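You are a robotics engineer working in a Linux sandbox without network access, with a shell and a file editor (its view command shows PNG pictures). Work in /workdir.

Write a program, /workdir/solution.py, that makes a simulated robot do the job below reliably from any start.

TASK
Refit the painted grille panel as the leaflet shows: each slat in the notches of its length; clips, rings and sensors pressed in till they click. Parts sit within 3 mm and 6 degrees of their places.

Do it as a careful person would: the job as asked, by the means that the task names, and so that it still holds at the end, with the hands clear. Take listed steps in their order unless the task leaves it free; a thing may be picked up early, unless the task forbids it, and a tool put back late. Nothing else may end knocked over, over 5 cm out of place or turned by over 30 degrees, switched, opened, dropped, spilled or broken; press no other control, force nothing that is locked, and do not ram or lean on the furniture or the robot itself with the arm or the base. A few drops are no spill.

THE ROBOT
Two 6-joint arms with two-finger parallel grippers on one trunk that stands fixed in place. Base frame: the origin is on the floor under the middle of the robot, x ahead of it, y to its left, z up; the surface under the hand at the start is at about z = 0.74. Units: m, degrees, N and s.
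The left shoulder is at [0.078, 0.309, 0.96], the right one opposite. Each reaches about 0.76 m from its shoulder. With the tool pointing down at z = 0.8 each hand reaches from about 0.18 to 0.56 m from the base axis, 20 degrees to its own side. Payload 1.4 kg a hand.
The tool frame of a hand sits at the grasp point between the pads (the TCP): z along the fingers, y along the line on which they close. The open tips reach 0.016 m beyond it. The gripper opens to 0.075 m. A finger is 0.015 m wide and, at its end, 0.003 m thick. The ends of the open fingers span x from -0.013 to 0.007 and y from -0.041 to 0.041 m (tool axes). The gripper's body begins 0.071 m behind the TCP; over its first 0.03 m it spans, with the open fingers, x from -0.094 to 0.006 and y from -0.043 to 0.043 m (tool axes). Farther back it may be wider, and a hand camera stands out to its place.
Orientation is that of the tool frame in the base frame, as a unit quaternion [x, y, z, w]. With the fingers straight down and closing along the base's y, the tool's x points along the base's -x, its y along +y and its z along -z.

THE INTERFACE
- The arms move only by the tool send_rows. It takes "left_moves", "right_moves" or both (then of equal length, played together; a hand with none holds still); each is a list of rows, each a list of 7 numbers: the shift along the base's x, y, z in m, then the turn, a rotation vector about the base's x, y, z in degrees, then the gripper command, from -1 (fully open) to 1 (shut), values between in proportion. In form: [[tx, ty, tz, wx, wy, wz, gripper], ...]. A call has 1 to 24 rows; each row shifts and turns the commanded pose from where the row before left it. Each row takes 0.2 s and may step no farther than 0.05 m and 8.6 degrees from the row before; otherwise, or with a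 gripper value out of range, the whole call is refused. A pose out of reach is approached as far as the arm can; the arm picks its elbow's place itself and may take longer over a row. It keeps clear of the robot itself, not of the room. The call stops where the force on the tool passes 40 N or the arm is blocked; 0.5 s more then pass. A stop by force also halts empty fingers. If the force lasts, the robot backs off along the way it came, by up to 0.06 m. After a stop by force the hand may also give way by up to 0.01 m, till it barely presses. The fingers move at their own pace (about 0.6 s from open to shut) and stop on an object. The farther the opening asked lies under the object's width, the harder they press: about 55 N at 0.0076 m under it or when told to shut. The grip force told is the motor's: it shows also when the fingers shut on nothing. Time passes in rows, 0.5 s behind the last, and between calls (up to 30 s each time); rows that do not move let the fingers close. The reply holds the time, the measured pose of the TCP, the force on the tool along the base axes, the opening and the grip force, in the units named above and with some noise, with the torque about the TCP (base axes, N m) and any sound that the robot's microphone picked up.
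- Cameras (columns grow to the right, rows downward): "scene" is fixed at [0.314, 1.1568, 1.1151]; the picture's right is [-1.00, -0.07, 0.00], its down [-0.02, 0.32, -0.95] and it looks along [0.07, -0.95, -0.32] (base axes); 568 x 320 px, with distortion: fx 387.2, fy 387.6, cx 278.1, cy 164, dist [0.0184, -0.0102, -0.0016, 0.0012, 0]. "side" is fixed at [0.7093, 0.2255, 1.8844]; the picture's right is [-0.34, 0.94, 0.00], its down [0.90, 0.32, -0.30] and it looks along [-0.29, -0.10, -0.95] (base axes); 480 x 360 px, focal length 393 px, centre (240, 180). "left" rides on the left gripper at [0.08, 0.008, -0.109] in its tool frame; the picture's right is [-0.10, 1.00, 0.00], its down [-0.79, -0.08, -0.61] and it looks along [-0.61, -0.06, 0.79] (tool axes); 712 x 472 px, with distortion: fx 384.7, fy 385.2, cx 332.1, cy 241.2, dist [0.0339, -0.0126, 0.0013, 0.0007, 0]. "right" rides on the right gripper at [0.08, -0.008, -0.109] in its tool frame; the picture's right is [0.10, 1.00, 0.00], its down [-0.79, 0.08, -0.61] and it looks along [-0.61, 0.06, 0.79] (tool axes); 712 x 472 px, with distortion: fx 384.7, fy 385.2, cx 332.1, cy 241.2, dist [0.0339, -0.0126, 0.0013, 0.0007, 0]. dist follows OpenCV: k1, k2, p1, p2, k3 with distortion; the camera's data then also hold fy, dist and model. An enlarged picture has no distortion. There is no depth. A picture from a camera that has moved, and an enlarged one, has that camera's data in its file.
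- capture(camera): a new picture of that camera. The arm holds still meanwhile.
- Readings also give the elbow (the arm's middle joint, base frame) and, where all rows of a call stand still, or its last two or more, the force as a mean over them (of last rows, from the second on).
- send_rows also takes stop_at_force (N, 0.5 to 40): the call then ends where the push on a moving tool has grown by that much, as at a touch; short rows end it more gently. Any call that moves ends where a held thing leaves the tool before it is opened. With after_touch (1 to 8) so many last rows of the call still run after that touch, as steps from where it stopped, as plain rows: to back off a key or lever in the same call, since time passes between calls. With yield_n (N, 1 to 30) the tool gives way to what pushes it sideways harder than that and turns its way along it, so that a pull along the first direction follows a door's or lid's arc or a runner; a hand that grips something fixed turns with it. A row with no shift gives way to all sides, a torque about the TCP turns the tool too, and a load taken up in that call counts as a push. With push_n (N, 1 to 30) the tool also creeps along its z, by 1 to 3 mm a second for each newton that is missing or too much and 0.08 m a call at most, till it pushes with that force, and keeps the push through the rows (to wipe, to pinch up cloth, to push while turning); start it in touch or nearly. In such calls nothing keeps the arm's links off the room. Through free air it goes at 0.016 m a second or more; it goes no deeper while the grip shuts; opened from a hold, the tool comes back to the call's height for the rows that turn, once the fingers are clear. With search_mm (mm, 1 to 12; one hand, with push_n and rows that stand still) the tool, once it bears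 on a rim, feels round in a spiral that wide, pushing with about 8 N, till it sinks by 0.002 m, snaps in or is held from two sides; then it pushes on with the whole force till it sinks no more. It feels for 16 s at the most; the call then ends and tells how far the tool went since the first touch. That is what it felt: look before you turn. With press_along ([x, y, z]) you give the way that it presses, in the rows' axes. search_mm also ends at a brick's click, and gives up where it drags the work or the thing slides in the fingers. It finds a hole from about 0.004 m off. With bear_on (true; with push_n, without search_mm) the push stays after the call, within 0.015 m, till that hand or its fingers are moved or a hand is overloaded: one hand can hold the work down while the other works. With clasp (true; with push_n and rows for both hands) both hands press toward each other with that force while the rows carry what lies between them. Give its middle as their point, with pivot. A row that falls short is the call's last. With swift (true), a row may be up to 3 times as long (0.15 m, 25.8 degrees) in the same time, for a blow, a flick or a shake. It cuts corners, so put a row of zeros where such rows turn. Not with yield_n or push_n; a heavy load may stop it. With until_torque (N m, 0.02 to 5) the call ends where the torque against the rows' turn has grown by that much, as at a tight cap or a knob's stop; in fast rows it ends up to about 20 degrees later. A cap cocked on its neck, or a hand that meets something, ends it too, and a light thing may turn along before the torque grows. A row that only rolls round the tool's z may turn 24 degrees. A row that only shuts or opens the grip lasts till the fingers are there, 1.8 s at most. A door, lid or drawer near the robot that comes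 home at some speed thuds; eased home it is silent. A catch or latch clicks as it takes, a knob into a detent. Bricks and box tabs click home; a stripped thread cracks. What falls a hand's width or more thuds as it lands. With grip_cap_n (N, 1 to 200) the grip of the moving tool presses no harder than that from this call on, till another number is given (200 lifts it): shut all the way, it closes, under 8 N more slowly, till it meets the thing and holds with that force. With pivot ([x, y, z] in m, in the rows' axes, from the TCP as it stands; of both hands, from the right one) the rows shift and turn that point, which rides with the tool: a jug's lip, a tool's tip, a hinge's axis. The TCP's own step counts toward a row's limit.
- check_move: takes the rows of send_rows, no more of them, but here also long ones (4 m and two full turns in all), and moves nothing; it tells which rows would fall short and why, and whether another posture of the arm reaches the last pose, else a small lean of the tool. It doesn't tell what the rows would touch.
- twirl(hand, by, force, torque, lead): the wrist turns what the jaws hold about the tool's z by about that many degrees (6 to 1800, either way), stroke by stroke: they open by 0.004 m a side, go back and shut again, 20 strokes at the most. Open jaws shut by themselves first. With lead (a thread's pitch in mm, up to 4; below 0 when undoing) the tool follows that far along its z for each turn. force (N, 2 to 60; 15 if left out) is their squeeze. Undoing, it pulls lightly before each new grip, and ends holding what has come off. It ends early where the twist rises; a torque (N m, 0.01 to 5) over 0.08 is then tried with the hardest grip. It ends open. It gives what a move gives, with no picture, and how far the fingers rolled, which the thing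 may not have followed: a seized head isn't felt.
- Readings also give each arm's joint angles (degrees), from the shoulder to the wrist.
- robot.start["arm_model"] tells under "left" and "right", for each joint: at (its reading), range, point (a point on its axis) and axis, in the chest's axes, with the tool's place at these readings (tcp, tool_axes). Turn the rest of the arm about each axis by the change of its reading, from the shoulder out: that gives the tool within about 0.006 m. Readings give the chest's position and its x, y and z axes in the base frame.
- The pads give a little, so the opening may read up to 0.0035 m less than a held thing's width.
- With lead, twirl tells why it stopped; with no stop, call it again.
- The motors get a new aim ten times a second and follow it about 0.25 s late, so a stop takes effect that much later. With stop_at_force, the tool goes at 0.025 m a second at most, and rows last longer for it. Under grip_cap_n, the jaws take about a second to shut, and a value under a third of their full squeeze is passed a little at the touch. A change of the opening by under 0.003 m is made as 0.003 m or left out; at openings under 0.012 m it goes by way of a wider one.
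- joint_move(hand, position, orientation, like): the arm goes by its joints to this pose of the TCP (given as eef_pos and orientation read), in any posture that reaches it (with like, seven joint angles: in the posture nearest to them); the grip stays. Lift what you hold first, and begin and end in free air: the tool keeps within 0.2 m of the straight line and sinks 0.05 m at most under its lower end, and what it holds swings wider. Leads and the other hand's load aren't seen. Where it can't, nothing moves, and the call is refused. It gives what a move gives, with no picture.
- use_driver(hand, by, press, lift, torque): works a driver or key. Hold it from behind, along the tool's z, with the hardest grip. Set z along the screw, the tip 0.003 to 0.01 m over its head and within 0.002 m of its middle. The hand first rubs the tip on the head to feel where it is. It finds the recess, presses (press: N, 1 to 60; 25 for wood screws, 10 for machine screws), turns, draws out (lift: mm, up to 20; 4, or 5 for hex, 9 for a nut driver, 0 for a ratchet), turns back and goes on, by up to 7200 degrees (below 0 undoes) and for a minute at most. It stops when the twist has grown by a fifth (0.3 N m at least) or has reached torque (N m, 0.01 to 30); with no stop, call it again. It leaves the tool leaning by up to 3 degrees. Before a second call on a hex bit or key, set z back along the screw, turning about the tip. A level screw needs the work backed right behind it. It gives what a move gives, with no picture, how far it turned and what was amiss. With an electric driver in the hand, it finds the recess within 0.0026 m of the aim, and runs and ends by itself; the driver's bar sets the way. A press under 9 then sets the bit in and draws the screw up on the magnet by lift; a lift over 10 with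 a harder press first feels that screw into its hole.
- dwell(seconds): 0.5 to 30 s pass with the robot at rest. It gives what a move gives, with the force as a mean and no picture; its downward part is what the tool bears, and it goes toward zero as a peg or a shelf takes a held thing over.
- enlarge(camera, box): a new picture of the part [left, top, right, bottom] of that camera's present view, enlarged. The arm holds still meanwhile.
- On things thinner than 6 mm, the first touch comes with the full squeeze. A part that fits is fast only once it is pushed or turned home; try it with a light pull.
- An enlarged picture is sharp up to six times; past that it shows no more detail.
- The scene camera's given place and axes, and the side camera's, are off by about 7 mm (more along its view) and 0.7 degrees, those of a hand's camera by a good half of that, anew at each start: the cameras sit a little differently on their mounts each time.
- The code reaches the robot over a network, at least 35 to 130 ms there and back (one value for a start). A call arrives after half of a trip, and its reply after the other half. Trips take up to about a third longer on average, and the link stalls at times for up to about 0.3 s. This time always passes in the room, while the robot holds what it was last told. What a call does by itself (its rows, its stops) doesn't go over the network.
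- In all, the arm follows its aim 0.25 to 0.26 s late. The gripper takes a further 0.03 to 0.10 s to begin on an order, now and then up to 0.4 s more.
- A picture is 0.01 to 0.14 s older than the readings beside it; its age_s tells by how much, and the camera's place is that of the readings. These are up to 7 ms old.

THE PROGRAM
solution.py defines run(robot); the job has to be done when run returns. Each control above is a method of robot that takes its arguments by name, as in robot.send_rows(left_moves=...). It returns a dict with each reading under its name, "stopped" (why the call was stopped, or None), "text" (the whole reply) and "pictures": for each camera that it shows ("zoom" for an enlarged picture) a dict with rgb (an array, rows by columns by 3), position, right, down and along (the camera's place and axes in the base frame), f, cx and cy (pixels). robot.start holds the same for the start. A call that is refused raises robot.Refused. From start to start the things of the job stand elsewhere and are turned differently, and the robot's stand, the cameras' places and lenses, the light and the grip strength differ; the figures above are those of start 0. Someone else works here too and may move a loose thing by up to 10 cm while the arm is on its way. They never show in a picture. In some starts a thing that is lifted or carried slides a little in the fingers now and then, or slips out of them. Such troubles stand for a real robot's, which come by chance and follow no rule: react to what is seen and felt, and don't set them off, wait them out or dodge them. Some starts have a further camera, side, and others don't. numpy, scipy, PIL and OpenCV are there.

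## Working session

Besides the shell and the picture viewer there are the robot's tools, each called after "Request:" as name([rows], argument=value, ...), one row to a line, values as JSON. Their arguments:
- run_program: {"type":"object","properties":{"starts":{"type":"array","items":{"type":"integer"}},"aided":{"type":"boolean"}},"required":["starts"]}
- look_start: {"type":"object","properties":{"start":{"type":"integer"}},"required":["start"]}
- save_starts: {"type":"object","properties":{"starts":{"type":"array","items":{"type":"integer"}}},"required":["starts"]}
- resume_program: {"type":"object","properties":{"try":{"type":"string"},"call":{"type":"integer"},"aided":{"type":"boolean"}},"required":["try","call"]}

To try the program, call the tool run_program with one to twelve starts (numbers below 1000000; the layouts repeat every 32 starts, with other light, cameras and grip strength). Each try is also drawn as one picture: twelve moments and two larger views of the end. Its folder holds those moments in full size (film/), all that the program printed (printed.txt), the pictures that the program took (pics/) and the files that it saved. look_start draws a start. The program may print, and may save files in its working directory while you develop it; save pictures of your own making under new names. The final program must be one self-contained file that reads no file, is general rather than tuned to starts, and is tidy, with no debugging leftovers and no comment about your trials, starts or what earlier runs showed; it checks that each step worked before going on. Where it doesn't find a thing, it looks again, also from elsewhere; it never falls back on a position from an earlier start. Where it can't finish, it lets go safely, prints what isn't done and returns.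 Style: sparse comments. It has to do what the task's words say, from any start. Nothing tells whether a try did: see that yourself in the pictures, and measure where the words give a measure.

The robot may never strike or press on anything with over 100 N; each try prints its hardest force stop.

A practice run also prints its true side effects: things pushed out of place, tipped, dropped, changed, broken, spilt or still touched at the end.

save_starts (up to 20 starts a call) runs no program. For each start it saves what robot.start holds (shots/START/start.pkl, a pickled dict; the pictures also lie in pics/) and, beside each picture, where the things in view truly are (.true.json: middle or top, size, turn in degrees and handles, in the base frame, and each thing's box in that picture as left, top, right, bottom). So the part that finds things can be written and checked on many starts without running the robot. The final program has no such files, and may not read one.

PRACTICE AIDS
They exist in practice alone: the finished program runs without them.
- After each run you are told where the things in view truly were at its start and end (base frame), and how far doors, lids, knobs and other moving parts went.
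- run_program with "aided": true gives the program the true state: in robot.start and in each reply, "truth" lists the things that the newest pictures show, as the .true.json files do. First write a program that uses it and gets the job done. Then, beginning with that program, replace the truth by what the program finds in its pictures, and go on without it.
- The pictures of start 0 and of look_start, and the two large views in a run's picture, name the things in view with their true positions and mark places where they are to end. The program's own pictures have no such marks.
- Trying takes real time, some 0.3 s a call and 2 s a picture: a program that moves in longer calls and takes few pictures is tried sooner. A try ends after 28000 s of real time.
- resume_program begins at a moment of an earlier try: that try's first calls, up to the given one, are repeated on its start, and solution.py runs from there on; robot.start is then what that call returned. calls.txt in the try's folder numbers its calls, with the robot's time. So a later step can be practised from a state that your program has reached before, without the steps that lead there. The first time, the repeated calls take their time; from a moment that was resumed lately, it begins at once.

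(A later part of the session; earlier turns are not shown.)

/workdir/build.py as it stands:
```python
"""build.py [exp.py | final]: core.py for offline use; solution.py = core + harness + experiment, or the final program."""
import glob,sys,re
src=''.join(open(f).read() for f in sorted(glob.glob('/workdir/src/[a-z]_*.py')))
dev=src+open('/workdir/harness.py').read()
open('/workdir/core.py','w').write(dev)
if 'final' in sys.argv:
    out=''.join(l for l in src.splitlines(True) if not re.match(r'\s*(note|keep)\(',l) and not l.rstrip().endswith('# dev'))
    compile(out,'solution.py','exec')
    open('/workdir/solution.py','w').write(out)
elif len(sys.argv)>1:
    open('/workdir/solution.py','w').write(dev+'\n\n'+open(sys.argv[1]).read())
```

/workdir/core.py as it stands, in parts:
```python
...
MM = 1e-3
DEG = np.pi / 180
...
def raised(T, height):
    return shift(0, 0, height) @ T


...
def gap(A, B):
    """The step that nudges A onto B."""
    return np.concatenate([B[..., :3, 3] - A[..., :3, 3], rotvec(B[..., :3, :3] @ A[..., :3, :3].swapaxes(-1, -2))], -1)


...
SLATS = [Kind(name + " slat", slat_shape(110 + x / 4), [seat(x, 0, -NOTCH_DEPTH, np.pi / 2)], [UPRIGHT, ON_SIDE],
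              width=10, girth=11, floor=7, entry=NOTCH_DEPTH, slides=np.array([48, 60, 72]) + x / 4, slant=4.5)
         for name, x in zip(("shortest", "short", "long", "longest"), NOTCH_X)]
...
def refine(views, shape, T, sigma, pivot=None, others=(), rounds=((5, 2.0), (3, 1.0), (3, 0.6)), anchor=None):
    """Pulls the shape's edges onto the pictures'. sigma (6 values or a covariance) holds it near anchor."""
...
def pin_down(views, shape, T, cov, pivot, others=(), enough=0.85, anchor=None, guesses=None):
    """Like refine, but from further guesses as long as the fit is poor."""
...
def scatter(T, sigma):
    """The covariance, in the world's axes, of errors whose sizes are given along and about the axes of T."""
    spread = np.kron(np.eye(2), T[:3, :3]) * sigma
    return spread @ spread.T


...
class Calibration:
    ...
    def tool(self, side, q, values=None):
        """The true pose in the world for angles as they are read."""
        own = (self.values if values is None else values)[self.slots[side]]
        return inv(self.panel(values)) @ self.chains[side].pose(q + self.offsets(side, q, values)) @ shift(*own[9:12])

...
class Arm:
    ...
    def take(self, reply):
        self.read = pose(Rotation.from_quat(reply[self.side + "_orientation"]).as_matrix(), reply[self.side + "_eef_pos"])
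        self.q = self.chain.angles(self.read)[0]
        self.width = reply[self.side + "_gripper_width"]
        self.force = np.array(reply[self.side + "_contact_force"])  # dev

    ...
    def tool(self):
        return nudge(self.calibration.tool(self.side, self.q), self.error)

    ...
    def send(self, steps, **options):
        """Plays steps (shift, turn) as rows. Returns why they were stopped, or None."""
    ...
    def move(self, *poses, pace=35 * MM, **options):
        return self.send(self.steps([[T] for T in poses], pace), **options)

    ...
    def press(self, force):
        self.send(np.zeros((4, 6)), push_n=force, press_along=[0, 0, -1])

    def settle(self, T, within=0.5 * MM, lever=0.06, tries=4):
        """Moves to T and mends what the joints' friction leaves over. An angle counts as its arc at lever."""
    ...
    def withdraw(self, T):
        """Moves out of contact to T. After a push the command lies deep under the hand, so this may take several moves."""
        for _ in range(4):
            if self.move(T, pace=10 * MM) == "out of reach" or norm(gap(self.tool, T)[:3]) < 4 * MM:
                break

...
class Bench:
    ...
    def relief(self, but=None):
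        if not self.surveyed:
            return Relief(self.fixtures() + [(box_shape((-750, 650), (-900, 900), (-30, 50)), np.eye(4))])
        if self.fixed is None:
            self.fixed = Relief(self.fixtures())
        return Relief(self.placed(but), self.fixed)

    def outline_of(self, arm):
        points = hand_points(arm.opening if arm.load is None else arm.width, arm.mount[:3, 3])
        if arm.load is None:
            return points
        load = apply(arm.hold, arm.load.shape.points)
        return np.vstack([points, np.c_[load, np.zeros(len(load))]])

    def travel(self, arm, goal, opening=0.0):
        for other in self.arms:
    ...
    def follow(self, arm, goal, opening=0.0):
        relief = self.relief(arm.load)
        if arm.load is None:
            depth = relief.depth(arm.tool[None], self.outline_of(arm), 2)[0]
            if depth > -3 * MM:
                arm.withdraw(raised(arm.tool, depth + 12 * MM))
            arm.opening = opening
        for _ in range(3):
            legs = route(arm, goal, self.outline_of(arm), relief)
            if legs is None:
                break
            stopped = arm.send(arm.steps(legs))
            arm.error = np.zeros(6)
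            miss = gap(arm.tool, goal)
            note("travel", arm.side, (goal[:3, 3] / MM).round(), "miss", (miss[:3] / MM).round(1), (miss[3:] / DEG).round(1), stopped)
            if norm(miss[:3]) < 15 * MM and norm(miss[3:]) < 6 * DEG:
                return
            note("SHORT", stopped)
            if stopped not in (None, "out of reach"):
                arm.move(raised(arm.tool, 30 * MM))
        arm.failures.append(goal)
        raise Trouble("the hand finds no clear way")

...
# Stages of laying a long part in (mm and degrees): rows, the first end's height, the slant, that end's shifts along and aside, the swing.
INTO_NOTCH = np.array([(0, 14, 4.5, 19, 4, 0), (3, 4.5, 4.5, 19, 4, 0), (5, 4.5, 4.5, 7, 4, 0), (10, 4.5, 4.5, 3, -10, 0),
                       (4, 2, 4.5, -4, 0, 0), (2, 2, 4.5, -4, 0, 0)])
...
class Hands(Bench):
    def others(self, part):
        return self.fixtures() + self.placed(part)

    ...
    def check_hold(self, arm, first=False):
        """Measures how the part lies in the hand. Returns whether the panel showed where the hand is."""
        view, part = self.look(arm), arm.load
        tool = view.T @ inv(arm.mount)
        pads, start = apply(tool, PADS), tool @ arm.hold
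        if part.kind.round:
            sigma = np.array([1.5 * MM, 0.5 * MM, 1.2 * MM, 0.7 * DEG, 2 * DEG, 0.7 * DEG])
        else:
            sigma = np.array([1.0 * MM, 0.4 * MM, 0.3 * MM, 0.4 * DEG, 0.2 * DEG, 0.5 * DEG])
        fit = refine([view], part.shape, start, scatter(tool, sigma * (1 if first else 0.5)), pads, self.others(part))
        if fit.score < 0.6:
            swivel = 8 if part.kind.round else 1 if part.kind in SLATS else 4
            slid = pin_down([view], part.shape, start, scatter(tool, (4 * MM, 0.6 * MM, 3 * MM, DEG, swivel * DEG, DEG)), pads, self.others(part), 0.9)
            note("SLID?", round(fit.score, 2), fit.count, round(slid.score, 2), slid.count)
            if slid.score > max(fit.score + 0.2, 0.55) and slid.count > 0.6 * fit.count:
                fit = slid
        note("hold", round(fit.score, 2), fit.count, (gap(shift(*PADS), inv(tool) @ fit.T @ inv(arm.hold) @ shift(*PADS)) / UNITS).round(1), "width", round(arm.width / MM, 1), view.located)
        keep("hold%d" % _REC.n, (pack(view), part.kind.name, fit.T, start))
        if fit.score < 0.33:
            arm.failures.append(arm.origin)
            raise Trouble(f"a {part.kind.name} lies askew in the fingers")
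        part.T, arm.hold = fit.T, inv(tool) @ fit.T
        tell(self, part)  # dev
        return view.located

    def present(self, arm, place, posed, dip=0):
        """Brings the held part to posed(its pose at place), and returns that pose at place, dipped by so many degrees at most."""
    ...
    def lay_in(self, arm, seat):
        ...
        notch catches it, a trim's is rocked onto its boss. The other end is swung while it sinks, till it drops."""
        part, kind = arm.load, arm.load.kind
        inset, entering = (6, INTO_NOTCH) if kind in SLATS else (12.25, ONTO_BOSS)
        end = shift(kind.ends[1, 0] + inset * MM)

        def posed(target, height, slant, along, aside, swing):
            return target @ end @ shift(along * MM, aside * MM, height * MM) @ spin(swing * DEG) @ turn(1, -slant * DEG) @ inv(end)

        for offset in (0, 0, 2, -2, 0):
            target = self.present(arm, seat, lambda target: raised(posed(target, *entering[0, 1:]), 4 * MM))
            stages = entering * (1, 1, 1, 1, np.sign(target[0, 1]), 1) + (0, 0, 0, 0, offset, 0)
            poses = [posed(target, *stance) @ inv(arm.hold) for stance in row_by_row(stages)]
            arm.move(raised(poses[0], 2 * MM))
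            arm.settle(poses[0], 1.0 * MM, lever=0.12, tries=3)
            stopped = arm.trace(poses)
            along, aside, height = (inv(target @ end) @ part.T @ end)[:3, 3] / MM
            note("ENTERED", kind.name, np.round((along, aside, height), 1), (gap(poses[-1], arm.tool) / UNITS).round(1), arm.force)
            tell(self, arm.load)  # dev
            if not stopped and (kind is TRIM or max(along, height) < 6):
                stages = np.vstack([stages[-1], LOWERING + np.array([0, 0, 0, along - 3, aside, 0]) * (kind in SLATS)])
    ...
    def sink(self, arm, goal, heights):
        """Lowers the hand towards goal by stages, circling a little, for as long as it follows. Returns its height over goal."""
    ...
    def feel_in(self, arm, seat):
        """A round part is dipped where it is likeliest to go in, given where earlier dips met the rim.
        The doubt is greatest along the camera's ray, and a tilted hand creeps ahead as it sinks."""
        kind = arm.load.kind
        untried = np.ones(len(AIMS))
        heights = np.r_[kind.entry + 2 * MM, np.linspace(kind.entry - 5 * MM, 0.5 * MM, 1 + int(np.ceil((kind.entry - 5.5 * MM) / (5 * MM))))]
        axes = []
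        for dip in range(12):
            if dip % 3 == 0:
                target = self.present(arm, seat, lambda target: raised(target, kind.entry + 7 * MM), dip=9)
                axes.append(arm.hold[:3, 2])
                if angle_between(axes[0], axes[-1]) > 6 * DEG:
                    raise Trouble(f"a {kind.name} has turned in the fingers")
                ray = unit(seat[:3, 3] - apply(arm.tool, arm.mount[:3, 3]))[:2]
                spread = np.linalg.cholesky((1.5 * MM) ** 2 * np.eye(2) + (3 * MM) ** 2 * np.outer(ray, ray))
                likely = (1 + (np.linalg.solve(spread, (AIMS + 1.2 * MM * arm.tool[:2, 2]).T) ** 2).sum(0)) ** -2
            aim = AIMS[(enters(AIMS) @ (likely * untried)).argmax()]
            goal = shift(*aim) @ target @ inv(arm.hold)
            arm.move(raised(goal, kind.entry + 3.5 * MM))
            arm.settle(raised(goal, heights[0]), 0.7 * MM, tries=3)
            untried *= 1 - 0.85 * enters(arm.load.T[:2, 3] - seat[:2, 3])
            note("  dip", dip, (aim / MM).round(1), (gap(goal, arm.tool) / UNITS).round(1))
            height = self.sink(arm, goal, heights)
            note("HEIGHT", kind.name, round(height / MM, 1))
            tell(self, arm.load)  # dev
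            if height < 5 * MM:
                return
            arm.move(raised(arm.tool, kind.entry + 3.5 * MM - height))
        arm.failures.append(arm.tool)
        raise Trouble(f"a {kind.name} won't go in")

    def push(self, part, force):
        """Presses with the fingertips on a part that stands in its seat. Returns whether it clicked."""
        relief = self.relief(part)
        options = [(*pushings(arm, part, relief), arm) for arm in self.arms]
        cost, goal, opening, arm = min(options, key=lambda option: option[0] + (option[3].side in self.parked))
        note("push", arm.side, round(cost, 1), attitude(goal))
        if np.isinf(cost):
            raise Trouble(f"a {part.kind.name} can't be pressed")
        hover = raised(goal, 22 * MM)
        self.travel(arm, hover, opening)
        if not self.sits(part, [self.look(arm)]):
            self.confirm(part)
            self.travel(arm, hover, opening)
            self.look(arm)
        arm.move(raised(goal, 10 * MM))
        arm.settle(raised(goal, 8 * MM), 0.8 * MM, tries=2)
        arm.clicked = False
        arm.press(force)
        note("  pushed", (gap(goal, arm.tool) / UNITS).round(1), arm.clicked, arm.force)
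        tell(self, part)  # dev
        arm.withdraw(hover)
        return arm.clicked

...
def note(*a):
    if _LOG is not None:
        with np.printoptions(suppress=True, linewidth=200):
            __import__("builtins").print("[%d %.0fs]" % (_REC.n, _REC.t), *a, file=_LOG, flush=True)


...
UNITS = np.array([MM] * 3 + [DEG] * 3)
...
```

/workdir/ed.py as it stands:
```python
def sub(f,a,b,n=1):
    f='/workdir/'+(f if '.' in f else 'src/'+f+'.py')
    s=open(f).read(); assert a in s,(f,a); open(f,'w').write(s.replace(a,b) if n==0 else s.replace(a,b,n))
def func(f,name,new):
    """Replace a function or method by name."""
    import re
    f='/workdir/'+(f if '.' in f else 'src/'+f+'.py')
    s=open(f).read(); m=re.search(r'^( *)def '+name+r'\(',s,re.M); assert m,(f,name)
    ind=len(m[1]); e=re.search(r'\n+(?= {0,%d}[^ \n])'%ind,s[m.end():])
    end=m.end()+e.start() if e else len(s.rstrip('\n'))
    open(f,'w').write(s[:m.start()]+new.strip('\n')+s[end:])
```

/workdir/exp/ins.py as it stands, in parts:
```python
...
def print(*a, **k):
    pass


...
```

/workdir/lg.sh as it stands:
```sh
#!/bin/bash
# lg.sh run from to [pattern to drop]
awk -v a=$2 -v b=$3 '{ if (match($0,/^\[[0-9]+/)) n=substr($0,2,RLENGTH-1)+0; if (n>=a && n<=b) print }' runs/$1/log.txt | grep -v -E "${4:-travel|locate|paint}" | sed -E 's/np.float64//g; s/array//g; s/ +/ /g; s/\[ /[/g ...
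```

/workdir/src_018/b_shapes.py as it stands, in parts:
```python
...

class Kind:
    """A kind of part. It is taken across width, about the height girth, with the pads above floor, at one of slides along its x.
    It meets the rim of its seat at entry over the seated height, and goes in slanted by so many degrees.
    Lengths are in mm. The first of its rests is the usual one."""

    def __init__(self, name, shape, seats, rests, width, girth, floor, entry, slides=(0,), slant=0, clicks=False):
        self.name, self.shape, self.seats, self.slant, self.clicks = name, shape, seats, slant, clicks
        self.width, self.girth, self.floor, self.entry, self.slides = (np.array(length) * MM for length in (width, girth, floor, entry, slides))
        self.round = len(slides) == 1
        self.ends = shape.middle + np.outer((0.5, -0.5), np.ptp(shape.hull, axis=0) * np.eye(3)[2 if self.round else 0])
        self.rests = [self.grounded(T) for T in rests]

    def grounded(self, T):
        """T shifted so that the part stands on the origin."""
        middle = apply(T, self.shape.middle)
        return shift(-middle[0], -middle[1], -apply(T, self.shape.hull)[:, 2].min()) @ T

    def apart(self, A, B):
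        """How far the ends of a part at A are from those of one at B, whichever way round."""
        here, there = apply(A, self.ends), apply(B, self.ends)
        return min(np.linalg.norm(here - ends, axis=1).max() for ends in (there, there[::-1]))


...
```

```bash
cd /workdir && W=170 ./lg.sh 018_start71 365 425 "locate|paint|truth"; python3 - <<'E'
import re
s=open('/workdir/src/b_shapes.py').read()
print(s[s.index('class Kind'):][:5200])
E
```

```text
[366 619s] dip 5 [-2.5 -0.5] [0.5 0.4 15.4 -0.4 -0.2 -0.1]
[367 621s] sink 7.5 [0.8 -0.4 13.9 -0.7 -1.5 -0.2] [-1.3 -2.3 15.5]
[368 622s] HEIGHT push clip 13.9
[369 623s] put 12.5 (-33, 0, 160)
[369 623s] present miss [1.8 0.8 3.8 0.4 1.1 0.3]
[371 624s] hold 0.99 24 [0.2 0.0 -0.3 0.0 0.3 0.] width 18.0 True
[371 624s] present miss [-0.1 -0.2 1.4 -0.2 -0.5 0.2]
[375 627s] dip 6 [0.5 2.] [0.9 -1.8 17.3 -0.6 -0.9 -0.3]
[376 630s] sink 7.5 [1.9 -3.3 15.8 -1.3 -1.5 -0.4] [-4.8 -3.6 21.5]
[377 630s] HEIGHT push clip 15.8
[382 634s] dip 7 [0.0 2.5] [1.1 -1.3 16.2 -0.8 -0.1 -0.3]
[383 636s] sink 7.5 [0.8 -2.3 14.8 -1.5 -1.1 -0.5] [-5.5 -6.1 25.9]
[384 637s] HEIGHT push clip 14.8
[389 641s] dip 8 [-1.5 2.5] [1.0 -0.9 15.7 -0.0 -1.1 -0.2]
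[390 644s] sink 7.5 [1.1 -1.5 14.4 -0.9 -1.8 -0.4] [-1.8 -6.0 26.4]
[391 644s] HEIGHT push clip 14.4
[392 645s] put 12.5 (-32, 0, 160)
[392 645s] present miss [0.1 -1.3 3.7 0.6 1.9 0.3]
[394 646s] hold 0.91 24 [0.2 -0.0 -0.3 -0.0 -0.0 -0.] width 18.0 True
[394 646s] present miss [-0.1 -0.0 1.1 -0.5 -0.3 0.1]
[398 649s] dip 9 [-2.5 2.] [2.1 -1.5 17.2 -0.5 -0.8 -0.3]
[399 651s] sink 7.5 [1.6 -3.1 13.1 -1.2 -1.4 -0.5] [0.0 -8.1 27.8]
[400 652s] HEIGHT push clip 13.1
[405 656s] dip 10 [-2.5 2.] [1.6 -1.3 15.7 -0.7 -0.2 -0.2]
[406 658s] sink 7.5 [0.5 -2.8 10.6 -1.3 -0.3 -0.4] [1.9 -11.3 30.]
[407 659s] HEIGHT push clip 10.6
[411 662s] dip 11 [-1.5 -2.5] [0.3 0.6 14.5 0.1 -0.1 0.3]
[412 664s] sink 7.5 [-1.3 -0.3 9.5 -0.4 0.3 0.3] [1.0 -10.2 30.5]
[413 666s] sink 4.0 [-0.7 -0.8 8.5 -0.6 0.1 0.2] [0.0 -9.4 33.7]
[414 667s] HEIGHT push clip 8.5
[415 668s] TROUBLE a push clip won't go in
[417 676s] stopped stopped in row 9 (right hand): the force on the tool passed its limit at 56 N (the readings are from after the stop); the commanded pose is now the mea
[417 676s] travel right [35.0 -259.0 17.] miss [34.5 -40.4 -17.6] [-15.6 28.2 0.8] stopped in row 9 (right hand): the force on the tool passed its limit at 56 N (the read
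[417 676s] SHORT stopped in row 9 (right hand): the force on the tool passed its limit at 56 N (the readings are from after the stop); the commanded pose is now the measu
[419 680s] travel right [35.0 -259.0 17.] miss [1.2 0.2 -0.9] [0.1 -0.1 -0.1] None
[423 685s] TROUBLE a push clip was put back
[424 690s] travel right [22.0 -209.0 82.] miss [-0.0 -2.0 0.2] [-0.5 0.1 0.3] None
class Kind:
    """A kind of part. It is taken across width, about the height girth, with the pads above floor, at one of slides along its x.
    It meets the rim of its seat at entry over the seated height, and goes in slanted by so many degrees.
    Lengths are in mm. The first of its rests is the usual one."""

    def __init__(self, name, shape, seats, rests, width, girth, floor, entry, slides=(0,), slant=0, clicks=False):
        self.name, self.shape, self.seats, self.slant, self.clicks = name, shape, seats, slant, clicks
        self.width, self.girth, self.floor, self.entry, self.slides = (np.array(length) * MM for length in (width, girth, floor, entry, slides))
        self.round = len(slides) == 1
        self.ends = shape.middle + np.outer((0.5, -0.5), np.ptp(shape.hull, axis=0) * np.eye(3)[2 if self.round else 0])
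        self.rests = [self.grounded(T) for T in rests]

    def grounded(self, T):
        """T shifted so that the part stands on the origin."""
        middle = apply(T, self.shape.middle)
        return shift(-middle[0], -middle[1], -apply(T, self.shape.hull)[:, 2].min()) @ T

    def apart(self, A, B):
        """How far the ends of a part at A are from those of one at B, whichever way round."""
        here, there = apply(A, self.ends), apply(B, self.ends)
        return min(np.linalg.norm(here - ends, axis=1).max() for ends in (there, there[::-1]))


def seat(x, y, z, angle=0.0):
    return shift(x * MM, y * MM, z * MM) @ spin(angle)


PANEL, LEAFLET, STAND = panel_shape(), leaflet_shape(), stand_shape()
UPRIGHT, UPSIDE_DOWN, ON_SIDE, LYING, PROPPED = np.eye(4), turn(0, np.pi), turn(0, np.pi / 2), turn(1, np.pi / 2), turn(1, 77 * DEG)
SLATS = [Kind(name + " slat", slat_shape(110 + x / 4), [seat(x, 0, -NOTCH_DEPTH, np.pi / 2)], [UPRIGHT, ON_SIDE],
              width=10, girth=11, floor=7, entry=NOTCH_DEPTH, slides=np.array([48, 60, 72]) + x / 4, slant=4.5)
         for name, x in zip(("shortest", "short", "long", "longest"), NOTCH_X)]
TRIM = Kind("side trim", trim_shape(), [seat(0, 110 * side, 0, side * np.arctan(0.25)) for side in (1, -1)],
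            [UPRIGHT, UPSIDE_DOWN], width=17.5, girth=8, floor=8.5, entry=BOSS_HEIGHT, slides=(27, 14, 0), slant=9)
CLIP = Kind("push clip", clip_shape(), [seat(x, y, -6.5) for x, y in BOSSES], [LYING, UPSIDE_DOWN],
            width=19, girth=19, floor=13.8, entry=12.5, clicks=True)
FOG = Kind("fog light", fog_shape(), [seat(x, y, -16) for x, y in FOG_HOLES], [UPRIGHT, PROPPED, UPSIDE_DOWN],
           width=48, girth=21, floor=17.5, entry=16)
RING = Kind("fog light ring", ring_shape(), [seat(x, y, 0) for x, y in FOG_HOLES], [UPRIGHT, UPSIDE_DOWN],
            width=58, girth=6.5, floor=2.5, entry=10, clicks=True)
SENSOR = Kind("parking sensor", sensor_shape(), [seat(x, y, -16) for x, y in SENSOR_HOLES], [UPRIGHT, PROPPED, UPSIDE_DOWN],
              width=22, girth=21, floor=17.5, entry=16, clicks=True)
FAMILIES = [SLATS, [TRIM], [CLIP], [FOG], [RING], [SENSOR]]
KINDS = [kind for family in FAMILIES for kind in family]


class Part:
    """A part is astray when it lies on anything but the bare table."""

    def __init__(self, kind, T, score=1.0, astray=False):
        self.kind, self.T, self.score, self.astray = kind, T, score, astray
        self.sight, self.edges = 0.0, 0.0
        self.seat = None

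    @property
    def shape(self):
        return self.kind.shape

    @property
    def middle(self):
        return apply(self.T, self.shape.middle)

    @property
    def corners(self):
        return apply(self.T, self.shape.hull)
```

```bash
cd /workdir && cat src/c_vision.py
```

```text
# ---------------------------------------------------------------- pictures and model fitting

LINEAR = ((np.arange(256) / 255) ** 2.2).astype(np.float32)


def camera_pose(picture):
    return frame([picture["right"], picture["down"], picture["along"]], picture["position"])


@functools.lru_cache(4)
def linear_light(view):
    return cv2.GaussianBlur(LINEAR[view.rgb], (0, 0), 0.7)


@functools.lru_cache(3)
def edge_maps(view, spread):
    """How well each pixel lies on an edge: 16 maps by the way it brightens, then 8 by direction alone."""
    tone = cv2.GaussianBlur(view.rgb.astype(np.float32), (0, 0), 0.9)
    gx, gy = cv2.Sobel(tone, -1, 1, 0, scale=1 / 8), cv2.Sobel(tone, -1, 0, 1, scale=1 / 8)
    red = gx[..., 0] ** 2 + gy[..., 0] ** 2 > gx[..., 2] ** 2 + gy[..., 2] ** 2
    gx, gy = np.where(red, gx[..., 0], gx[..., 2]), np.where(red, gy[..., 0], gy[..., 2])
    size, angle = cv2.cartToPolar(gx, gy)
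    size = np.maximum(size - 0.9 * cv2.blur(size, (7, 7)), 0) ** 2
    strength = (255 * size / (size + 1.5)).astype(np.uint8)
    way = (angle * (64 / np.pi) + 0.5).astype(np.uint8) & 127
    table = np.zeros(256, np.uint8)
    kernel = cv2.getStructuringElement(cv2.MORPH_ELLIPSE, (2 * spread + 1,) * 2)
    maps = []
    for k in range(16):
        table[:128] = 255 * np.clip((32 - np.abs(wrap(np.arange(128) * 360 / 128 - 22.5 * k, 360))) / 16, 0, 1)
        agree = cv2.multiply(cv2.LUT(way, table), strength, scale=1 / 255)
        maps.append(cv2.blur(cv2.dilate(agree, kernel), (3, 3)))
    return np.array(maps + [np.maximum(maps[k], maps[k + 8]) for k in range(8)])


def map_index(normals, signs):
    way = np.round(np.arctan2(normals[..., 1], normals[..., 0]) * 8 / np.pi).astype(int)
    return np.where(signs == 0, 16 + way % 8, (way + 8 * (signs < 0)) % 16)


class View:
    """A picture, where it was taken from (T), and the shapes that ride with the camera."""

    def __init__(self, picture, T, riders=(), grey=150.0):
        self.rgb = np.ascontiguousarray(picture["rgb"], np.uint8)
        self.T = T
        self.riders = list(riders)
        self.f = np.array([picture["f"], picture.get("fy", picture["f"])], float)
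        self.centre = np.array([picture["cx"], picture["cy"]], float) - 0.5
        self.dist = np.array(picture.get("dist", np.zeros(5)), float)
        self.size = np.array(self.rgb.shape[1::-1])
        self.open = None
        self.grey = grey
        self.located, self.source = False, None

    @property
    def eye(self):
        return self.T[:3, 3]

    def project(self, points):
        local = (points - self.eye) @ self.T[:3, :3]
        depth = np.maximum(local[..., 2], 1e-3)
        x, y = local[..., 0] / depth, local[..., 1] / depth
        k1, k2, p1, p2, k3 = self.dist[:5]
        r = np.minimum(x * x + y * y, 2.0)
        gain = 1 + r * (k1 + r * (k2 + r * k3))
        return np.stack([x * gain + 2 * p1 * x * y + p2 * np.minimum(r + 2 * x * x, 6),
                         y * gain + p1 * np.minimum(r + 2 * y * y, 6) + 2 * p2 * x * y], -1) * self.f + self.centre

    def inside(self, uv, margin=4):
        return ((uv >= margin) & (uv <= self.size - 1 - margin)).all(-1)

    def hand(self):
        return [(shape, self.T @ T) for shape, T in self.riders]

    def sample(self, image, uv, *layer):
        uv = np.clip(uv + 0.5, 0, self.size - 1).astype(np.int32)
        return image[(*layer, uv[..., 1], uv[..., 0])]

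    def sees(self, uv):
        """Whether these pixels are in the picture and not hidden by the hand."""
        if self.open is None:
            self.open = np.ones(self.rgb.shape[:2], np.uint8)
            for shape, T in self.hand():
                for corners in shape.corners:
                    cv2.fillConvexPoly(self.open, cv2.convexHull(self.project(apply(T, corners)).astype(np.int32)), 0)
            self.open = cv2.erode(self.open, np.ones((9, 9), np.uint8))
        return self.inside(uv) & (self.sample(self.open, uv) > 0)

    def table_grey(self):
        """How bright the bare table is in this view, or None if little of it shows."""
        uv = self.project(np.c_[grid(span(0.22, 0.015), span(0.5, 0.015)), np.full(31 * 67, TABLE)])
        rgb = self.sample(self.rgb, uv[self.sees(uv)]).astype(float).reshape(-1, 3)
        level = rgb.max(1)[(np.ptp(rgb, axis=1) < 0.25 * rgb.max(1)) & (rgb.max(1) > 70)]
        return float(np.median(level)) if len(level) > 100 else None

    def darkness(self, rgb, light=1.0):
        return np.clip((0.66 - rgb.max(-1) / (light * self.grey)) / 0.22, 0, 1)

    def whiteness(self, rgb, light=1.0):
        return np.clip((rgb.mean(-1) / (light * self.grey) - 0.95) / 0.2, 0, 1)

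    def edges_across(self, uv, normals, signs, reach):
        """Offsets and strengths of the three clearest edges along each normal."""
        steps = np.arange(-reach - 1, reach + 1.01, 0.5)
        line = uv[:, None] + steps[None, :, None] * normals[:, None]
        profile = 0
        for aside in (-1.2, 0, 1.2):
            at = (line + aside * normals[:, None, ::-1] * (1, -1)).astype(np.float32)
            profile = profile + cv2.remap(linear_light(self), at[..., 0], at[..., 1], cv2.INTER_CUBIC, borderMode=cv2.BORDER_REPLICATE) / 3
        slope = profile[:, 2:] - profile[:, :-2]
        size = np.where(slope.sum(2) * signs[:, None] < 0, 0, np.sqrt((slope ** 2).sum(2)))
        a, b, c = size[:, :-2], size[:, 1:-1], size[:, 2:]
        offset = steps[2:-2] + 0.25 * (a - c) / np.minimum(a - 2 * b + c, -1e-9)
        strength = np.sqrt(((116 * slope[:, 1:-1] / (np.maximum(profile[:, 2:-2], 0) + 0.004) ** 0.55) ** 2).mean(2))
        strength = np.where((b > a) & (b >= c) & (strength > 1.5), strength, 0)
        best = np.argsort(-strength, 1)[:, :3]
        return np.clip(np.take_along_axis(offset, best, 1), -99, 99), np.take_along_axis(strength, best, 1)


def outline(view, shape, T, others=(), margin=1.2 * MM):
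    """The edge points of a shape that the view should show: points, tangents, and which side is the brighter.
    The panel is the world's frame, so the other things move with it."""
    points, tangents = apply(T, shape.edges[:, :3]), shape.edges[:, 3:6] @ T[:3, :3].T
    out, bulge = shape.edges[:, 6:9] @ T[:3, :3].T, shape.edges[:, 9]
    to_eye = view.eye - points
    square = to_eye - tangents * (to_eye * tangents).sum(1)[:, None]
    across = unit(np.cross(tangents, square))
    facing = (across * out).sum(1)
    k = np.minimum(np.abs(bulge) / np.maximum(np.linalg.norm(square, axis=1), 1e-6), 1)
    points = points + across * (bulge * np.where(facing < 0, -1, 1) * np.sqrt(1 - k * k))[:, None] + unit(square) * (np.abs(bulge) * k)[:, None]
    keep = view.inside(view.project(points)) & (np.linalg.norm(square, axis=1) > 0.2 * np.linalg.norm(to_eye, axis=1)) & (k < 0.9)
    keep &= (bulge == 0) | ~out.any(1) | (np.abs(facing) > 0.98)
    points, tangents, across = points[keep], tangents[keep], across[keep]
    if not len(points):
        return points, tangents, np.zeros(0)
    if shape is PANEL:
        others = [(other, T @ place) for other, place in others]
    scene = Scene([(shape, T)] + list(others) + view.hand())
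    distance = np.linalg.norm(points - view.eye, axis=1)
    depth = scene.cast(view.eye, unit(points - view.eye), np.where(scene.owners == 0, -0.3 * MM, margin))[0]
    seen = depth > distance - 3 * margin
    aside = across * np.maximum(0.8 * MM, 1.3 * distance / view.f[0])[:, None]
    dark = (scene.cast(view.eye, unit(np.vstack([points + aside, points - aside]) - view.eye))[1] == DARK).reshape(2, -1)
    seen &= ~dark.all(0)
    return points[seen], tangents[seen], (dark[1].astype(float) - dark[0])[seen]


def image_edges(view, points, tangents):
    uv = view.project(points)
    along = unit(view.project(points + 1e-4 * tangents) - uv)
    return uv, along[:, ::-1] * (-1, 1)


def sensitivity(view, points, normals, pivot):
    """Pixels along each normal for a step of the shape about pivot."""
    local = (points - view.eye) @ view.T[:3, :3]
    g = np.c_[normals, -(normals * local[:, :2]).sum(1) / local[:, 2]] * view.f[0] / local[:, 2:] @ view.T[:3, :3].T
    return np.c_[g, np.cross(points - pivot, g)]


def moved(T, step, pivot):
    return nudge(shift(*pivot), step) @ shift(*-pivot) @ T


class Fit:
    """A fitted pose, the share of its edges that were found, and its covariance about the pivot."""

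    def __init__(self, T, score=0.0, count=0, cov=None):
        self.T, self.score, self.count = T, score, count
        self.cov = np.eye(6) if cov is None else cov


def grid(*axes):
    return np.stack(np.meshgrid(*axes, indexing="ij"), -1).reshape(-1, len(axes))


def span(reach, step):
    return np.arange(-round(reach / step), round(reach / step) + 1) * step


def edge_scores(view, shape, T, poses, others=(), spread=2):
    """For many poses near T, how well the shape's edges lie on those of the picture."""
    points, tangents, signs = outline(view, shape, T, others)
    if len(points) < 8:
        return np.zeros(len(poses))
    some = np.unique(np.linspace(0, len(points) - 1, 80).astype(int))
    index = map_index(image_edges(view, points[some], tangents[some])[1], signs[some])
    points, maps = apply(inv(T), points[some]), edge_maps(view, spread)
    return np.concatenate([view.sample(maps, view.project(apply(batch, points)), index).mean(1) for batch in batches(poses)]) / 255


def batches(items, size=2000):
    return [items[k:k + size] for k in range(0, len(items), size)]


def nudged(T, steps, pivot):
    """T for each of many steps about pivot."""
    moves = shift(*(steps[:, :3] + pivot).T)
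    moves[:, :3, :3] = Rotation.from_rotvec(steps[:, 3:]).as_matrix()
    return moves @ shift(*-pivot) @ T


def refine(views, shape, T, sigma, pivot=None, others=(), rounds=((5, 2.0), (3, 1.0), (3, 0.6)), anchor=None):
    """Pulls the shape's edges onto the pictures'. sigma (6 values or a covariance) holds it near anchor."""
    anchor = T if anchor is None else anchor
    pivot = apply(anchor, shape.middle) if pivot is None else pivot
    held = np.linalg.inv(np.diag(np.square(sigma)) if np.ndim(sigma) == 1 else sigma)
    local = apply(inv(anchor), pivot)
    for reach, width in rounds:
        centre = apply(T, local)
        rows = []
        for view in views:
            points, tangents, signs = outline(view, shape, T, others)
            if len(points):
                zoom = np.sqrt(max(view.f[0] / 400, 1))
                uv, normals = image_edges(view, points, tangents)
                offsets, strengths = view.edges_across(uv, normals, signs, int(np.ceil(reach * zoom)))
                rows.append((sensitivity(view, points, normals, centre) / zoom, offsets / zoom, strengths))
        if sum(len(row[0]) for row in rows) < 8:
            return Fit(T)
        J, offsets, strengths = (np.vstack(column) for column in zip(*rows))
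        merit = strengths ** 2 / (strengths ** 2 + 9) * (strengths / (strengths.max(1, keepdims=True) + 1e-6)) ** 0.3
        away = gap(anchor @ shift(*local), T @ shift(*local))
        step, each = np.zeros(6), np.arange(len(J))
        for _ in range(7):
            match = merit / (1 + ((offsets - (J @ step)[:, None]) / (1.5 * width)) ** 2) ** 2
            pick = match.argmax(1)
            weight = match[each, pick] / width ** 2
            known = J.T @ (J * weight[:, None]) + held
            step = np.linalg.solve(known, J.T @ (weight * offsets[each, pick]) - held @ away)
        T = moved(T, step, centre)
    close = np.abs(offsets - (J @ step)[:, None]) < 1.0
    return Fit(T, float((close * merit).max(1).mean()), len(J), np.linalg.inv(known))


SCATTER = np.random.default_rng(0).normal(size=(4000, 6))


def pin_down(views, shape, T, cov, pivot, others=(), enough=0.85, anchor=None, guesses=None):
    """Like refine, but from further guesses as long as the fit is poor."""
    anchor = T if anchor is None else anchor
    rounds = ((8, 4), (5, 2), (3, 1), (3, 0.6))
    best = refine(views, shape, T, cov, pivot, others, rounds, anchor)
    if best.score < enough and best.count:
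        poses = nudged(T, SCATTER @ np.linalg.cholesky(cov if guesses is None else guesses).T, pivot)
        for k in np.argsort(-sum(edge_scores(view, shape, T, poses, others, 3) for view in views))[:5]:
            fit = refine(views, shape, poses[k], cov, pivot, others, rounds, anchor)
            best = fit if fit.score > best.score and fit.count > 0.6 * best.count else best
            if best.score >= enough:
                break
    return best


def scatter(T, sigma):
    """The covariance, in the world's axes, of errors whose sizes are given along and about the axes of T."""
    spread = np.kron(np.eye(2), T[:3, :3]) * sigma
    return spread @ spread.T


def likeness(view, shape, T, others=()):
    """How well the picture is dark, white or neither where the shape says so, and the share of it that is in sight."""
    low, high = shape.hull.min(0) - 4 * MM, shape.hull.max(0) + 4 * MM
    points = apply(T, low + (high - low) * np.random.default_rng(0).random((500, 3)))
    uv, rays = view.project(points), unit(points - view.eye)
    scene = Scene([(shape, T)] + list(others) + view.hand())
    blur = max(0.6 * MM, 1.2 * norm(T[:3, 3] - view.eye) / view.f[0])
    _, tone, owner = scene.cast(view.eye, rays, np.where(scene.owners == 0, -blur, blur))
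    _, outer_tone, outer_owner = scene.cast(view.eye, rays, blur)
    whole = Scene([(shape, T)]).cast(view.eye, rays, -blur)[2] == 0
    shown = view.inside(uv, 1)
    rgb = view.sample(view.rgb, uv).astype(float)
    sure, beside = shown & (owner == 0) & (tone == outer_tone), shown & (outer_owner < 0)
    light = np.clip(np.percentile(rgb[beside].max(1), 40) / view.grey, 0.4, 1) if beside.sum() > 5 else 0.8
    dark = view.darkness(rgb, light)
    grey = np.ptp(rgb, axis=1) < 0.3 * rgb.max(1) + 12
    result = 1.0
    for where, match, enough in ((sure & (tone == DARK), view.darkness(rgb) * grey, 0.8), (sure & (tone == WHITE), view.whiteness(rgb, light), 0.6),
                                 (sure & (tone == CHROME), (1 - dark) * grey, 0.6), (beside, 1 - dark, 0.7)):
        if where.sum() > 5:
            result *= min(match[where].mean() / enough, 1)
    return result, (shown & (owner == 0)).sum() / max(whole.sum(), 1)
```

```bash
cd /workdir && W=190 ./lg.sh 018_start71 325 365 "locate|paint|travel"; grep -n "NOTCH_X" src/b_shapes.py | head -3; ls runs/018_start71/*.pkl | tr '\n' ' ' | sed 's#runs/018_start71/##g'
```

```text
[326 580s] hold 0.99 24 [0.4 -0.0 -0.5 0.0 0.2 0.] width 18.0 True
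[326 580s] truth-est [3.4 -8.9 -2.9] z 0.791 tilt 17 est 6.4 yaw 
[326 580s] present miss [-0.6 -1.7 -0.7 0.1 -0.1 0.1]
[330 583s] dip 0 [-0.5 0.] [1.6 -0.3 16.5 -0.2 -0.6 -0.1]
[331 585s] sink 7.5 [1.9 -1.3 9.9 -0.5 -0.9 -0.4] [0.6 -0.2 3.5]
[332 588s] sink 4.0 [1.9 -1.4 9.4 -0.7 -1.1 -0.5] [-0.8 -0.7 6.5]
[333 588s] HEIGHT push clip 9.4
[333 588s] truth-est [3.3 -8.2 -2.1] z 0.782 tilt 15 est 5.2 yaw 
[338 592s] dip 1 [-1.0 0.5] [-0.1 -0.2 15.7 -0.1 -0.1 0.]
[339 594s] sink 7.5 [0.0 -0.3 10.5 -0.1 -0.2 -0.1] [-0.1 -3.2 2.]
[340 595s] HEIGHT push clip 10.5
[340 595s] truth-est [3.8 -9.5 -2.7] z 0.782 tilt 16 est 6.1 yaw 
[343 598s] dip 2 [-0.5 1.] [-0.1 0.1 14.4 0.1 0.3 0.2]
[344 600s] sink 7.5 [-0.7 -0.4 14.9 -0.3 0.1 0.3] [3.8 0.1 1.1]
[345 600s] HEIGHT push clip 14.9
[345 600s] truth-est [3.2 -9.1 -4.] z 0.788 tilt 16 est 6.6 yaw 
[346 601s] put 12.5 (-33, 0, 160)
[346 601s] present miss [3.6 -1.6 0.8 0.3 -0.8 -0.6]
[348 602s] hold 0.99 24 [0.2 -0.0 -0.2 0.0 0.3 0.] width 18.0 True
[348 602s] truth-est [1.8 -7.1 -3.3] z 0.789 tilt 17 est 6.7 yaw 
[348 602s] present miss [1.6 -1.1 0.9 0.2 -0.4 -1.]
[352 605s] dip 3 [-1.0 -1.] [1.6 -0.5 17.1 -0.4 -0.6 -0.4]
[353 608s] sink 7.5 [3.0 -1.1 15.5 -1.0 -1.7 -0.4] [-4.3 0.3 11.5]
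[354 608s] HEIGHT push clip 15.5
[354 608s] truth-est [-0.5 -5.0 -2.4] z 0.788 tilt 15 est 4.9 yaw 
[359 612s] dip 4 [-1.5 -1.] [1.3 0.5 16.0 0.0 -0.3 0.1]
[360 614s] sink 7.5 [2.0 -0.4 14.6 -0.5 -1.2 -0.2] [-1.7 -0.3 14.]
[361 615s] HEIGHT push clip 14.6
[361 615s] truth-est [1.9 -5.4 -2.] z 0.788 tilt 15 est 5.2 yaw 
82:NOTCH_X = (-39, -13, 13, 39)
103:        walls = [-53] + [x + d for x in NOTCH_X for d in (-5.8, 5.8)] + [53]
107:        for x in NOTCH_X:
calls.pkl hold104.pkl hold133.pkl hold135.pkl hold137.pkl hold145.pkl hold155.pkl hold164.pkl hold189.pkl hold191.pkl hold214.pkl hold216.pkl hold240.pkl hold242.pkl hold244.pkl hold269.pkl hold271.pkl hold297.pkl hold300.pkl hold323.pkl hold326.pkl hold348.pkl hold371.pkl hold394.pkl hold439.pkl hold442.pkl hold461.pkl hold487.pkl hold490.pkl hold503.pkl hold506.pkl hold540.pkl hold543.pkl hold557.pkl hold560.pkl hold562.pkl hold587.pkl hold590.pkl hold604.pkl hold607.pkl hold609.pkl hold62.pkl hold635.pkl hold637.pkl hold64.pkl hold66.pkl hold663.pkl hold665.pkl hold696.pkl hold698.pkl hold729.pkl hold731.pkl hold74.pkl hold76.pkl hold764.pkl hold766.pkl hold795.pkl hold798.pkl hold84.pkl hold86.pkl hold94.pkl ident126.pkl ident180.pkl ident206.pkl ident233.pkl ident53.pkl ident55.pkl search124.pkl search429.pkl seat177.pkl seat204.pkl seat231.pkl seat258.pkl seat287.pkl seat313.pkl seat472.pkl seat526.pkl seat571.pkl seat620.pkl seat652.pkl seat687.pkl seat706.pkl seat714.pkl seat741.pkl seat746.pkl seat779.pkl seat811.pkl spot128.pkl spot182.pkl spot208.pkl spot235.pkl spot261.pkl spot290.pkl spot315.pkl spot432.pkl spot480.pkl spot497.pkl spot534.pkl spot550.pkl spot57.pkl spot580.pkl spot597.pkl spot628.pkl spot655.pkl spot689.pkl spot722.pkl spot756.pkl spot787.pkl state112.pkl state117.pkl state177.pkl state204.pkl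 state231.pkl state258.pkl state287.pkl state313.pkl state415.pkl state423.pkl state478.pkl state494.pkl state50.pkl state532.pkl state547.pkl state577.pkl state594.pkl state626.pkl state652.pkl state687.pkl state719.pkl state754.pkl state785.pkl state817.pkl survey50.pkl 
```

```bash
cd /workdir && python3 - <<'E'
from ed import sub, func
sub('i_hands', """(10, 4.5, 4.5, 3, -10, 0),""", """(11, 4.5, 4.5, 3, -12, 0),""")
sub('i_hands', """        for offset in (0, 0, 2, -2, 0):
            target = self.present(arm, seat, lambda target: raised(posed(target, *entering[0, 1:]), 4 * MM))
            stages = entering * (1, 1, 1, 1, np.sign(target[0, 1]), 1) + (0, 0, 0, 0, offset, 0)
""", """        for sweep, offset in ((1, 0), (1.4, 0), (1.4, 2), (1.4, -2), (1.7, 0)):
            target = self.present(arm, seat, lambda target: raised(posed(target, *entering[0, 1:]), 4 * MM))
            stages = entering * (1, 1, 1, 1, sweep * np.sign(target[0, 1]), 1) + (0, 0, 0, 0, offset, 0)
""")
sub('i_hands', """        fit = refine([view], part.shape, start, scatter(tool, sigma * (1 if first else 0.5)), pads, self.others(part))
        if fit.score < 0.6:
            swivel = 8 if part.kind.round else 1 if part.kind in SLATS else 4
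            slid = pin_down([view], part.shape, start, scatter(tool, (4 * MM, 0.6 * MM, 3 * MM, DEG, swivel * DEG, DEG)), pads, self.others(part), 0.9)
            note("SLID?", round(fit.score, 2), fit.count, round(slid.score, 2), slid.count)
            if slid.score > max(fit.score + 0.2, 0.55) and slid.count > 0.6 * fit.count:
                fit = slid
""", """        swivel = 8 if part.kind.round else 1 if part.kind in SLATS else 4
        tight, loose = scatter(tool, sigma * (1 if first else 0.5)), scatter(tool, (4 * MM, 0.6 * MM, 3 * MM, DEG, swivel * DEG, DEG))
        fit = refine([view], part.shape, start, tight, pads, self.others(part))
        for cov in (scatter(tool, sigma), loose):
            if fit.score < 0.6:
                slid = pin_down([view], part.shape, start, cov, pads, self.others(part), 0.9, guesses=loose)
                note("SLID?", round(fit.score, 2), fit.count, round(slid.score, 2), slid.count)
                if slid.score > max(fit.score + 0.2, 0.55) and slid.count > 0.6 * fit.count:
                    fit = slid
""")
sub('i_hands', """        heights = np.r_[kind.entry + 2 * MM, np.linspace(kind.entry - 5 * MM, 0.5 * MM, 1 + int(np.ceil((kind.entry - 5.5 * MM) / (5 * MM))))]
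        axes = []
""", """        stages = np.linspace(kind.entry - 5 * MM, 0.5 * MM, 1 + int(np.ceil((kind.entry - 5.5 * MM) / (5 * MM))))
        axes, rim = [], kind.entry
""")
sub('i_hands', """lambda target: raised(target, kind.entry + 7 * MM), dip=9)""", """lambda target: raised(target, rim + 7 * MM), dip=9)""")
sub('i_hands', """            arm.move(raised(goal, kind.entry + 3.5 * MM))
            arm.settle(raised(goal, heights[0]), 0.7 * MM, tries=3)
""", """            arm.move(raised(goal, rim + 3.5 * MM))
            arm.settle(raised(goal, rim + 2 * MM), 0.7 * MM, tries=3)
""")
sub('i_hands', """            height = self.sink(arm, goal, heights)
""", """            height = self.sink(arm, goal, [rim + 2 * MM, *stages])
""")
sub('i_hands', """            arm.move(raised(arm.tool, kind.entry + 3.5 * MM - height))
""", """            rim = np.clip(height + 1 * MM, rim, kind.entry + 6 * MM)
            arm.withdraw(raised(arm.tool, max(rim + 3.5 * MM - height, 4.5 * MM)))
""")
sub('i_hands', """        arm.press(force)
        note("  pushed", (gap(goal, arm.tool) / UNITS).round(1), arm.clicked, arm.force)
""", """        for _ in range(5):
            stopped = arm.press(force)
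            note("  pushed", (gap(goal, arm.tool) / UNITS).round(1), arm.clicked, arm.force)
            if stopped or arm.clicked or arm.force[2] > force:
                break
""")
sub('e_arm', """        self.send(np.zeros((4, 6)), push_n""", """        return self.send(np.zeros((4, 6)), push_n""")
sub('e_arm', """_contact_force"])  # dev""", """_contact_force"])""")
sub('g_bench', """        if arm.load is None:
            depth = relief.depth(arm.tool[None], self.outline_of(arm), 2)[0]
            if depth > -3 * MM:
                arm.withdraw(raised(arm.tool, depth + 12 * MM))
            arm.opening = opening
""", """        depth = relief.depth(arm.tool[None], self.outline_of(arm), 2)[0]
        if depth > -3 * MM:
            arm.withdraw(raised(arm.tool, depth + 12 * MM))
        if arm.load is None:
            arm.opening = opening
""")
E
python3 build.py; grep -h "pushed" runs/018_*/log.txt | cut -c1-120 | sed -E 's/ +/ /g' | head -70; W=190 ./lg.sh 018_start71 314 326 "locate|paint|travel"
```

```text
[259 500s] pushed [-0.6 -0. -2.2 -0.3 0.4 -0.3] True [ 2. 1.7 22. ]
[306 572s] pushed [-2.4 0.4 -1.9 0.3 0.8 0. ] True [ 2.9 0.4 26.1]
[363 655s] pushed [-0.7 1.2 -2.5 -0. -0.2 0.3] True [ 1.4 0.6 21.8]
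[414 722s] pushed [-1.9 1.5 -3.7 1. 0.6 0.2] True [ 2.1 -2.3 18.4]
[496 837s] pushed [-1.4 -0.3 -2.6 0.3 0.1 -0.3] True [-0.7 0.1 19.6]
[521 870s] pushed [-0.2 0.5 -2.6 -0.1 -0. 0.2] True [ 1.3 0.1 23. ]
[551 906s] pushed [-1.7 0.7 -2. 0.1 0.1 0.1] True [ 1.5 -0.1 25.3]
[579 942s] pushed [-1.6 -0.6 -2.8 -0.3 0.7 0.4] True [ 1.6 1.6 19.6]
[286 494s] pushed [-3.3 0.7 -4.4 -0.3 -0.2 0.3] True [-2.2 2.9 15.3]
[340 585s] pushed [-0.6 -1.4 -4.1 -1.1 -0.2 0.1] True [-3.6 1.6 14.3]
[403 686s] pushed [ 0.9 -1.8 -3.6 -0.8 -0.1 -0.3] True [-1.7 1.4 14.4]
[460 787s] pushed [-1.2 -0.2 -3.3 -0.1 -0.1 -0.1] True [ 3.1 -0.7 19.6]
[553 922s] pushed [-2.9 -0.1 -4.1 -1.3 -0.3 0.2] True [-8.1 0.7 13.1]
[581 965s] pushed [ 0.4 -1.4 -2.8 -0.5 -0.3 0.3] True [ 2.9 2.3 17. ]
[611 1003s] pushed [ 0.1 0.7 -2.5 0.1 -0. 0. ] True [ 3.5 0.4 20.7]
[647 1063s] pushed [-0.3 1.4 -4. 0.7 -0.8 -0.1] True [-2.8 0.3 15.7]
[247 462s] pushed [ 1.8 -1.1 -3.5 -0.5 -1.4 0. ] True [-3.7 0.6 12.9]
[296 528s] pushed [-0.1 -1.2 -3.9 -1.1 0.3 0.2] True [-1.1 3.2 13.3]
[369 656s] pushed [-1.9 -0.4 -2.6 -0. 0.3 -0. ] True [ 2.1 -1. 22.7]
[420 731s] pushed [-0.5 -1.9 -3.3 -0.6 -0.4 0. ] True [ 1.1 1.9 17.9]
[544 911s] pushed [-1.3 -0.1 -3.9 0.3 -0.1 -0.4] True [ 2.9 -0.7 18.1]
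[570 944s] pushed [ 0.4 0.7 -3.5 0.5 -0.7 -0.2] True [-4.5 0.7 13.7]
[600 986s] pushed [-1.3 0.1 -2.6 -0.2 0.2 0. ] True [-0.4 0.9 17.9]
[631 1025s] pushed [ 0.4 0.8 -2.7 0. 0.5 0.1] True [ 1.9 0.1 22.3]
[263 513s] pushed [-0.2 -0.4 -2.3 0.1 -0.5 -0.1] True [ 3.5 -0.6 20.9]
[306 584s] pushed [ 1.2 0.6 -4.5 -0.3 -0.5 0.2] True [-0.8 3.5 13.2]
[352 668s] pushed [-2.1 -1.1 -3.2 -1.1 1. -0.1] True [ 2.3 2.1 18.1]
[396 730s] pushed [-0.2 -0.1 -3.3 0.2 -0. 0. ] True [-2.9 1.4 15.4]
[483 859s] pushed [ 0.2 -0.5 -4.5 -0.9 -0.8 0. ] False [-2.6 3.4 11.8]
[491 867s] pushed [-0.8 -1.5 -3.9 -1.2 -0.4 0.2] False [-0.8 4.2 12.4]
[499 875s] pushed [-0.1 -0.1 -4.5 -0.6 -0.7 0.1] False [-1.4 4. 11.2]
[513 902s] pushed [ 1. -0. -4.4 -0.5 -0.7 0. ] False [-1. 3.1 12.9]
[520 913s] pushed [-0.4 0.3 -5.1 0.2 0. -0.1] True [-4.3 -1.9 14.8]
[544 952s] pushed [-0.8 -0.9 -3.5 -1.1 0. -0.1] True [-4.7 0.7 16.9]
[568 986s] pushed [-0.9 -0.1 -2.7 0. -0.2 -0.1] True [ 3.4 0. 21.7]
[598 1026s] pushed [-2. -0.6 -2.6 -1.2 0.8 0.1] True [ 0.7 4.3 17.9]
[263 496s] pushed [-0.5 -1.7 -3.2 -0.9 -0.5 0. ] True [-0.6 2.2 18.9]
[310 567s] pushed [-0.3 -1. -3.7 -0.6 0.2 0.1] True [-2.2 2.7 15.8]
[354 635s] pushed [-2.3 0.7 -2.9 0. 0.4 0.2] True [ 1.5 -0.2 25.6]
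[398 696s] pushed [-1.6 -0.8 -3. -0.6 0.7 -0.1] True [ 1.3 1.3 24.8]
[491 823s] pushed [-0.7 -0.1 -3.6 0.5 -0.1 -0.1] True [ 4.3 1.2 21.3]
[516 859s] pushed [-1.9 -1. -3. -1. 0.8 0.3] True [ 3.7 1.7 19.6]
[541 891s] pushed [-1. 0.3 -3. 0.1 0.3 -0.1] True [-0.2 1.7 21. ]
[572 927s] pushed [-1.4 0.1 -2.5 0.3 0.3 -0.1] True [ 2.4 0.3 23.4]
[476 769s] pushed [-1. -1. -3.4 0.5 -0. 0.1] True [ 2.3 -1.3 15.5]
[530 850s] pushed [ 1.6 0.1 -3.8 0.5 -0.3 0.1] True [-1.7 -1.1 14.2]
[575 916s] pushed [-2.5 1.2 -5.2 0.8 0.1 0. ] True [ 0.4 -3.4 16.3]
[624 992s] pushed [ 0.2 -1. -3.2 -0.2 -0.1 -0. ] True [ 3.3 -0.3 19.1]
[710 1119s] pushed [-0.7 2.7 -2.7 1.9 0.4 0. ] False [ 0.7 -3.2 12.8]
[717 1126s] pushed [-1.3 1.8 -4.1 1.4 0.2 -0. ] True [-5.2 -4.1 13.1]
[752 1180s] pushed [-1.2 -1.2 -3.9 -0.8 0.2 -0.3] True [-1. 1. 16.3]
[783 1217s] pushed [-0.3 -0.1 -3. -0.1 0. -0.2] True [ 4. 0. 19.3]
[815 1268s] pushed [ 0.3 -1.1 -2.9 -0.4 -0.3 0.1] True [-1.7 1.6 18.2]
[315 564s] spot push clip 0.78 (0.78, 1.0, 48) moved [-2.6 -0.7 -0.4] True
[315 564s] take right push clip cost 5.8 tilt (44, 0, 45) miss [-0.0 2.8 -4.1 -2.0 2.2 -0.9]
[320 569s] at part [-0.2 -1.1 -1.7 -0.4 -0.3 -0.2]
[321 570s] gripped 18.0
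[323 571s] SLID? 0.14 14 0.88 19
[323 571s] hold 0.88 19 [4.9 -0.1 -3.8 -0.1 8.8 -0.1] width 18.0 True
[323 571s] truth-est [5.3 -7.7 2.2] z 0.765 tilt 94 est 82.0 yaw 
[323 571s] put 12.5 (-33, 0, 160)
[323 571s] present miss [-94.7 166.8 33.0 -86.4 -18.7 94.4]
[326 580s] hold 0.99 24 [0.4 -0.0 -0.5 0.0 0.2 0.] width 18.0 True
[326 580s] truth-est [3.4 -8.9 -2.9] z 0.791 tilt 17 est 6.4 yaw 
[326 580s] present miss [-0.6 -1.7 -0.7 0.1 -0.1 0.1]
```

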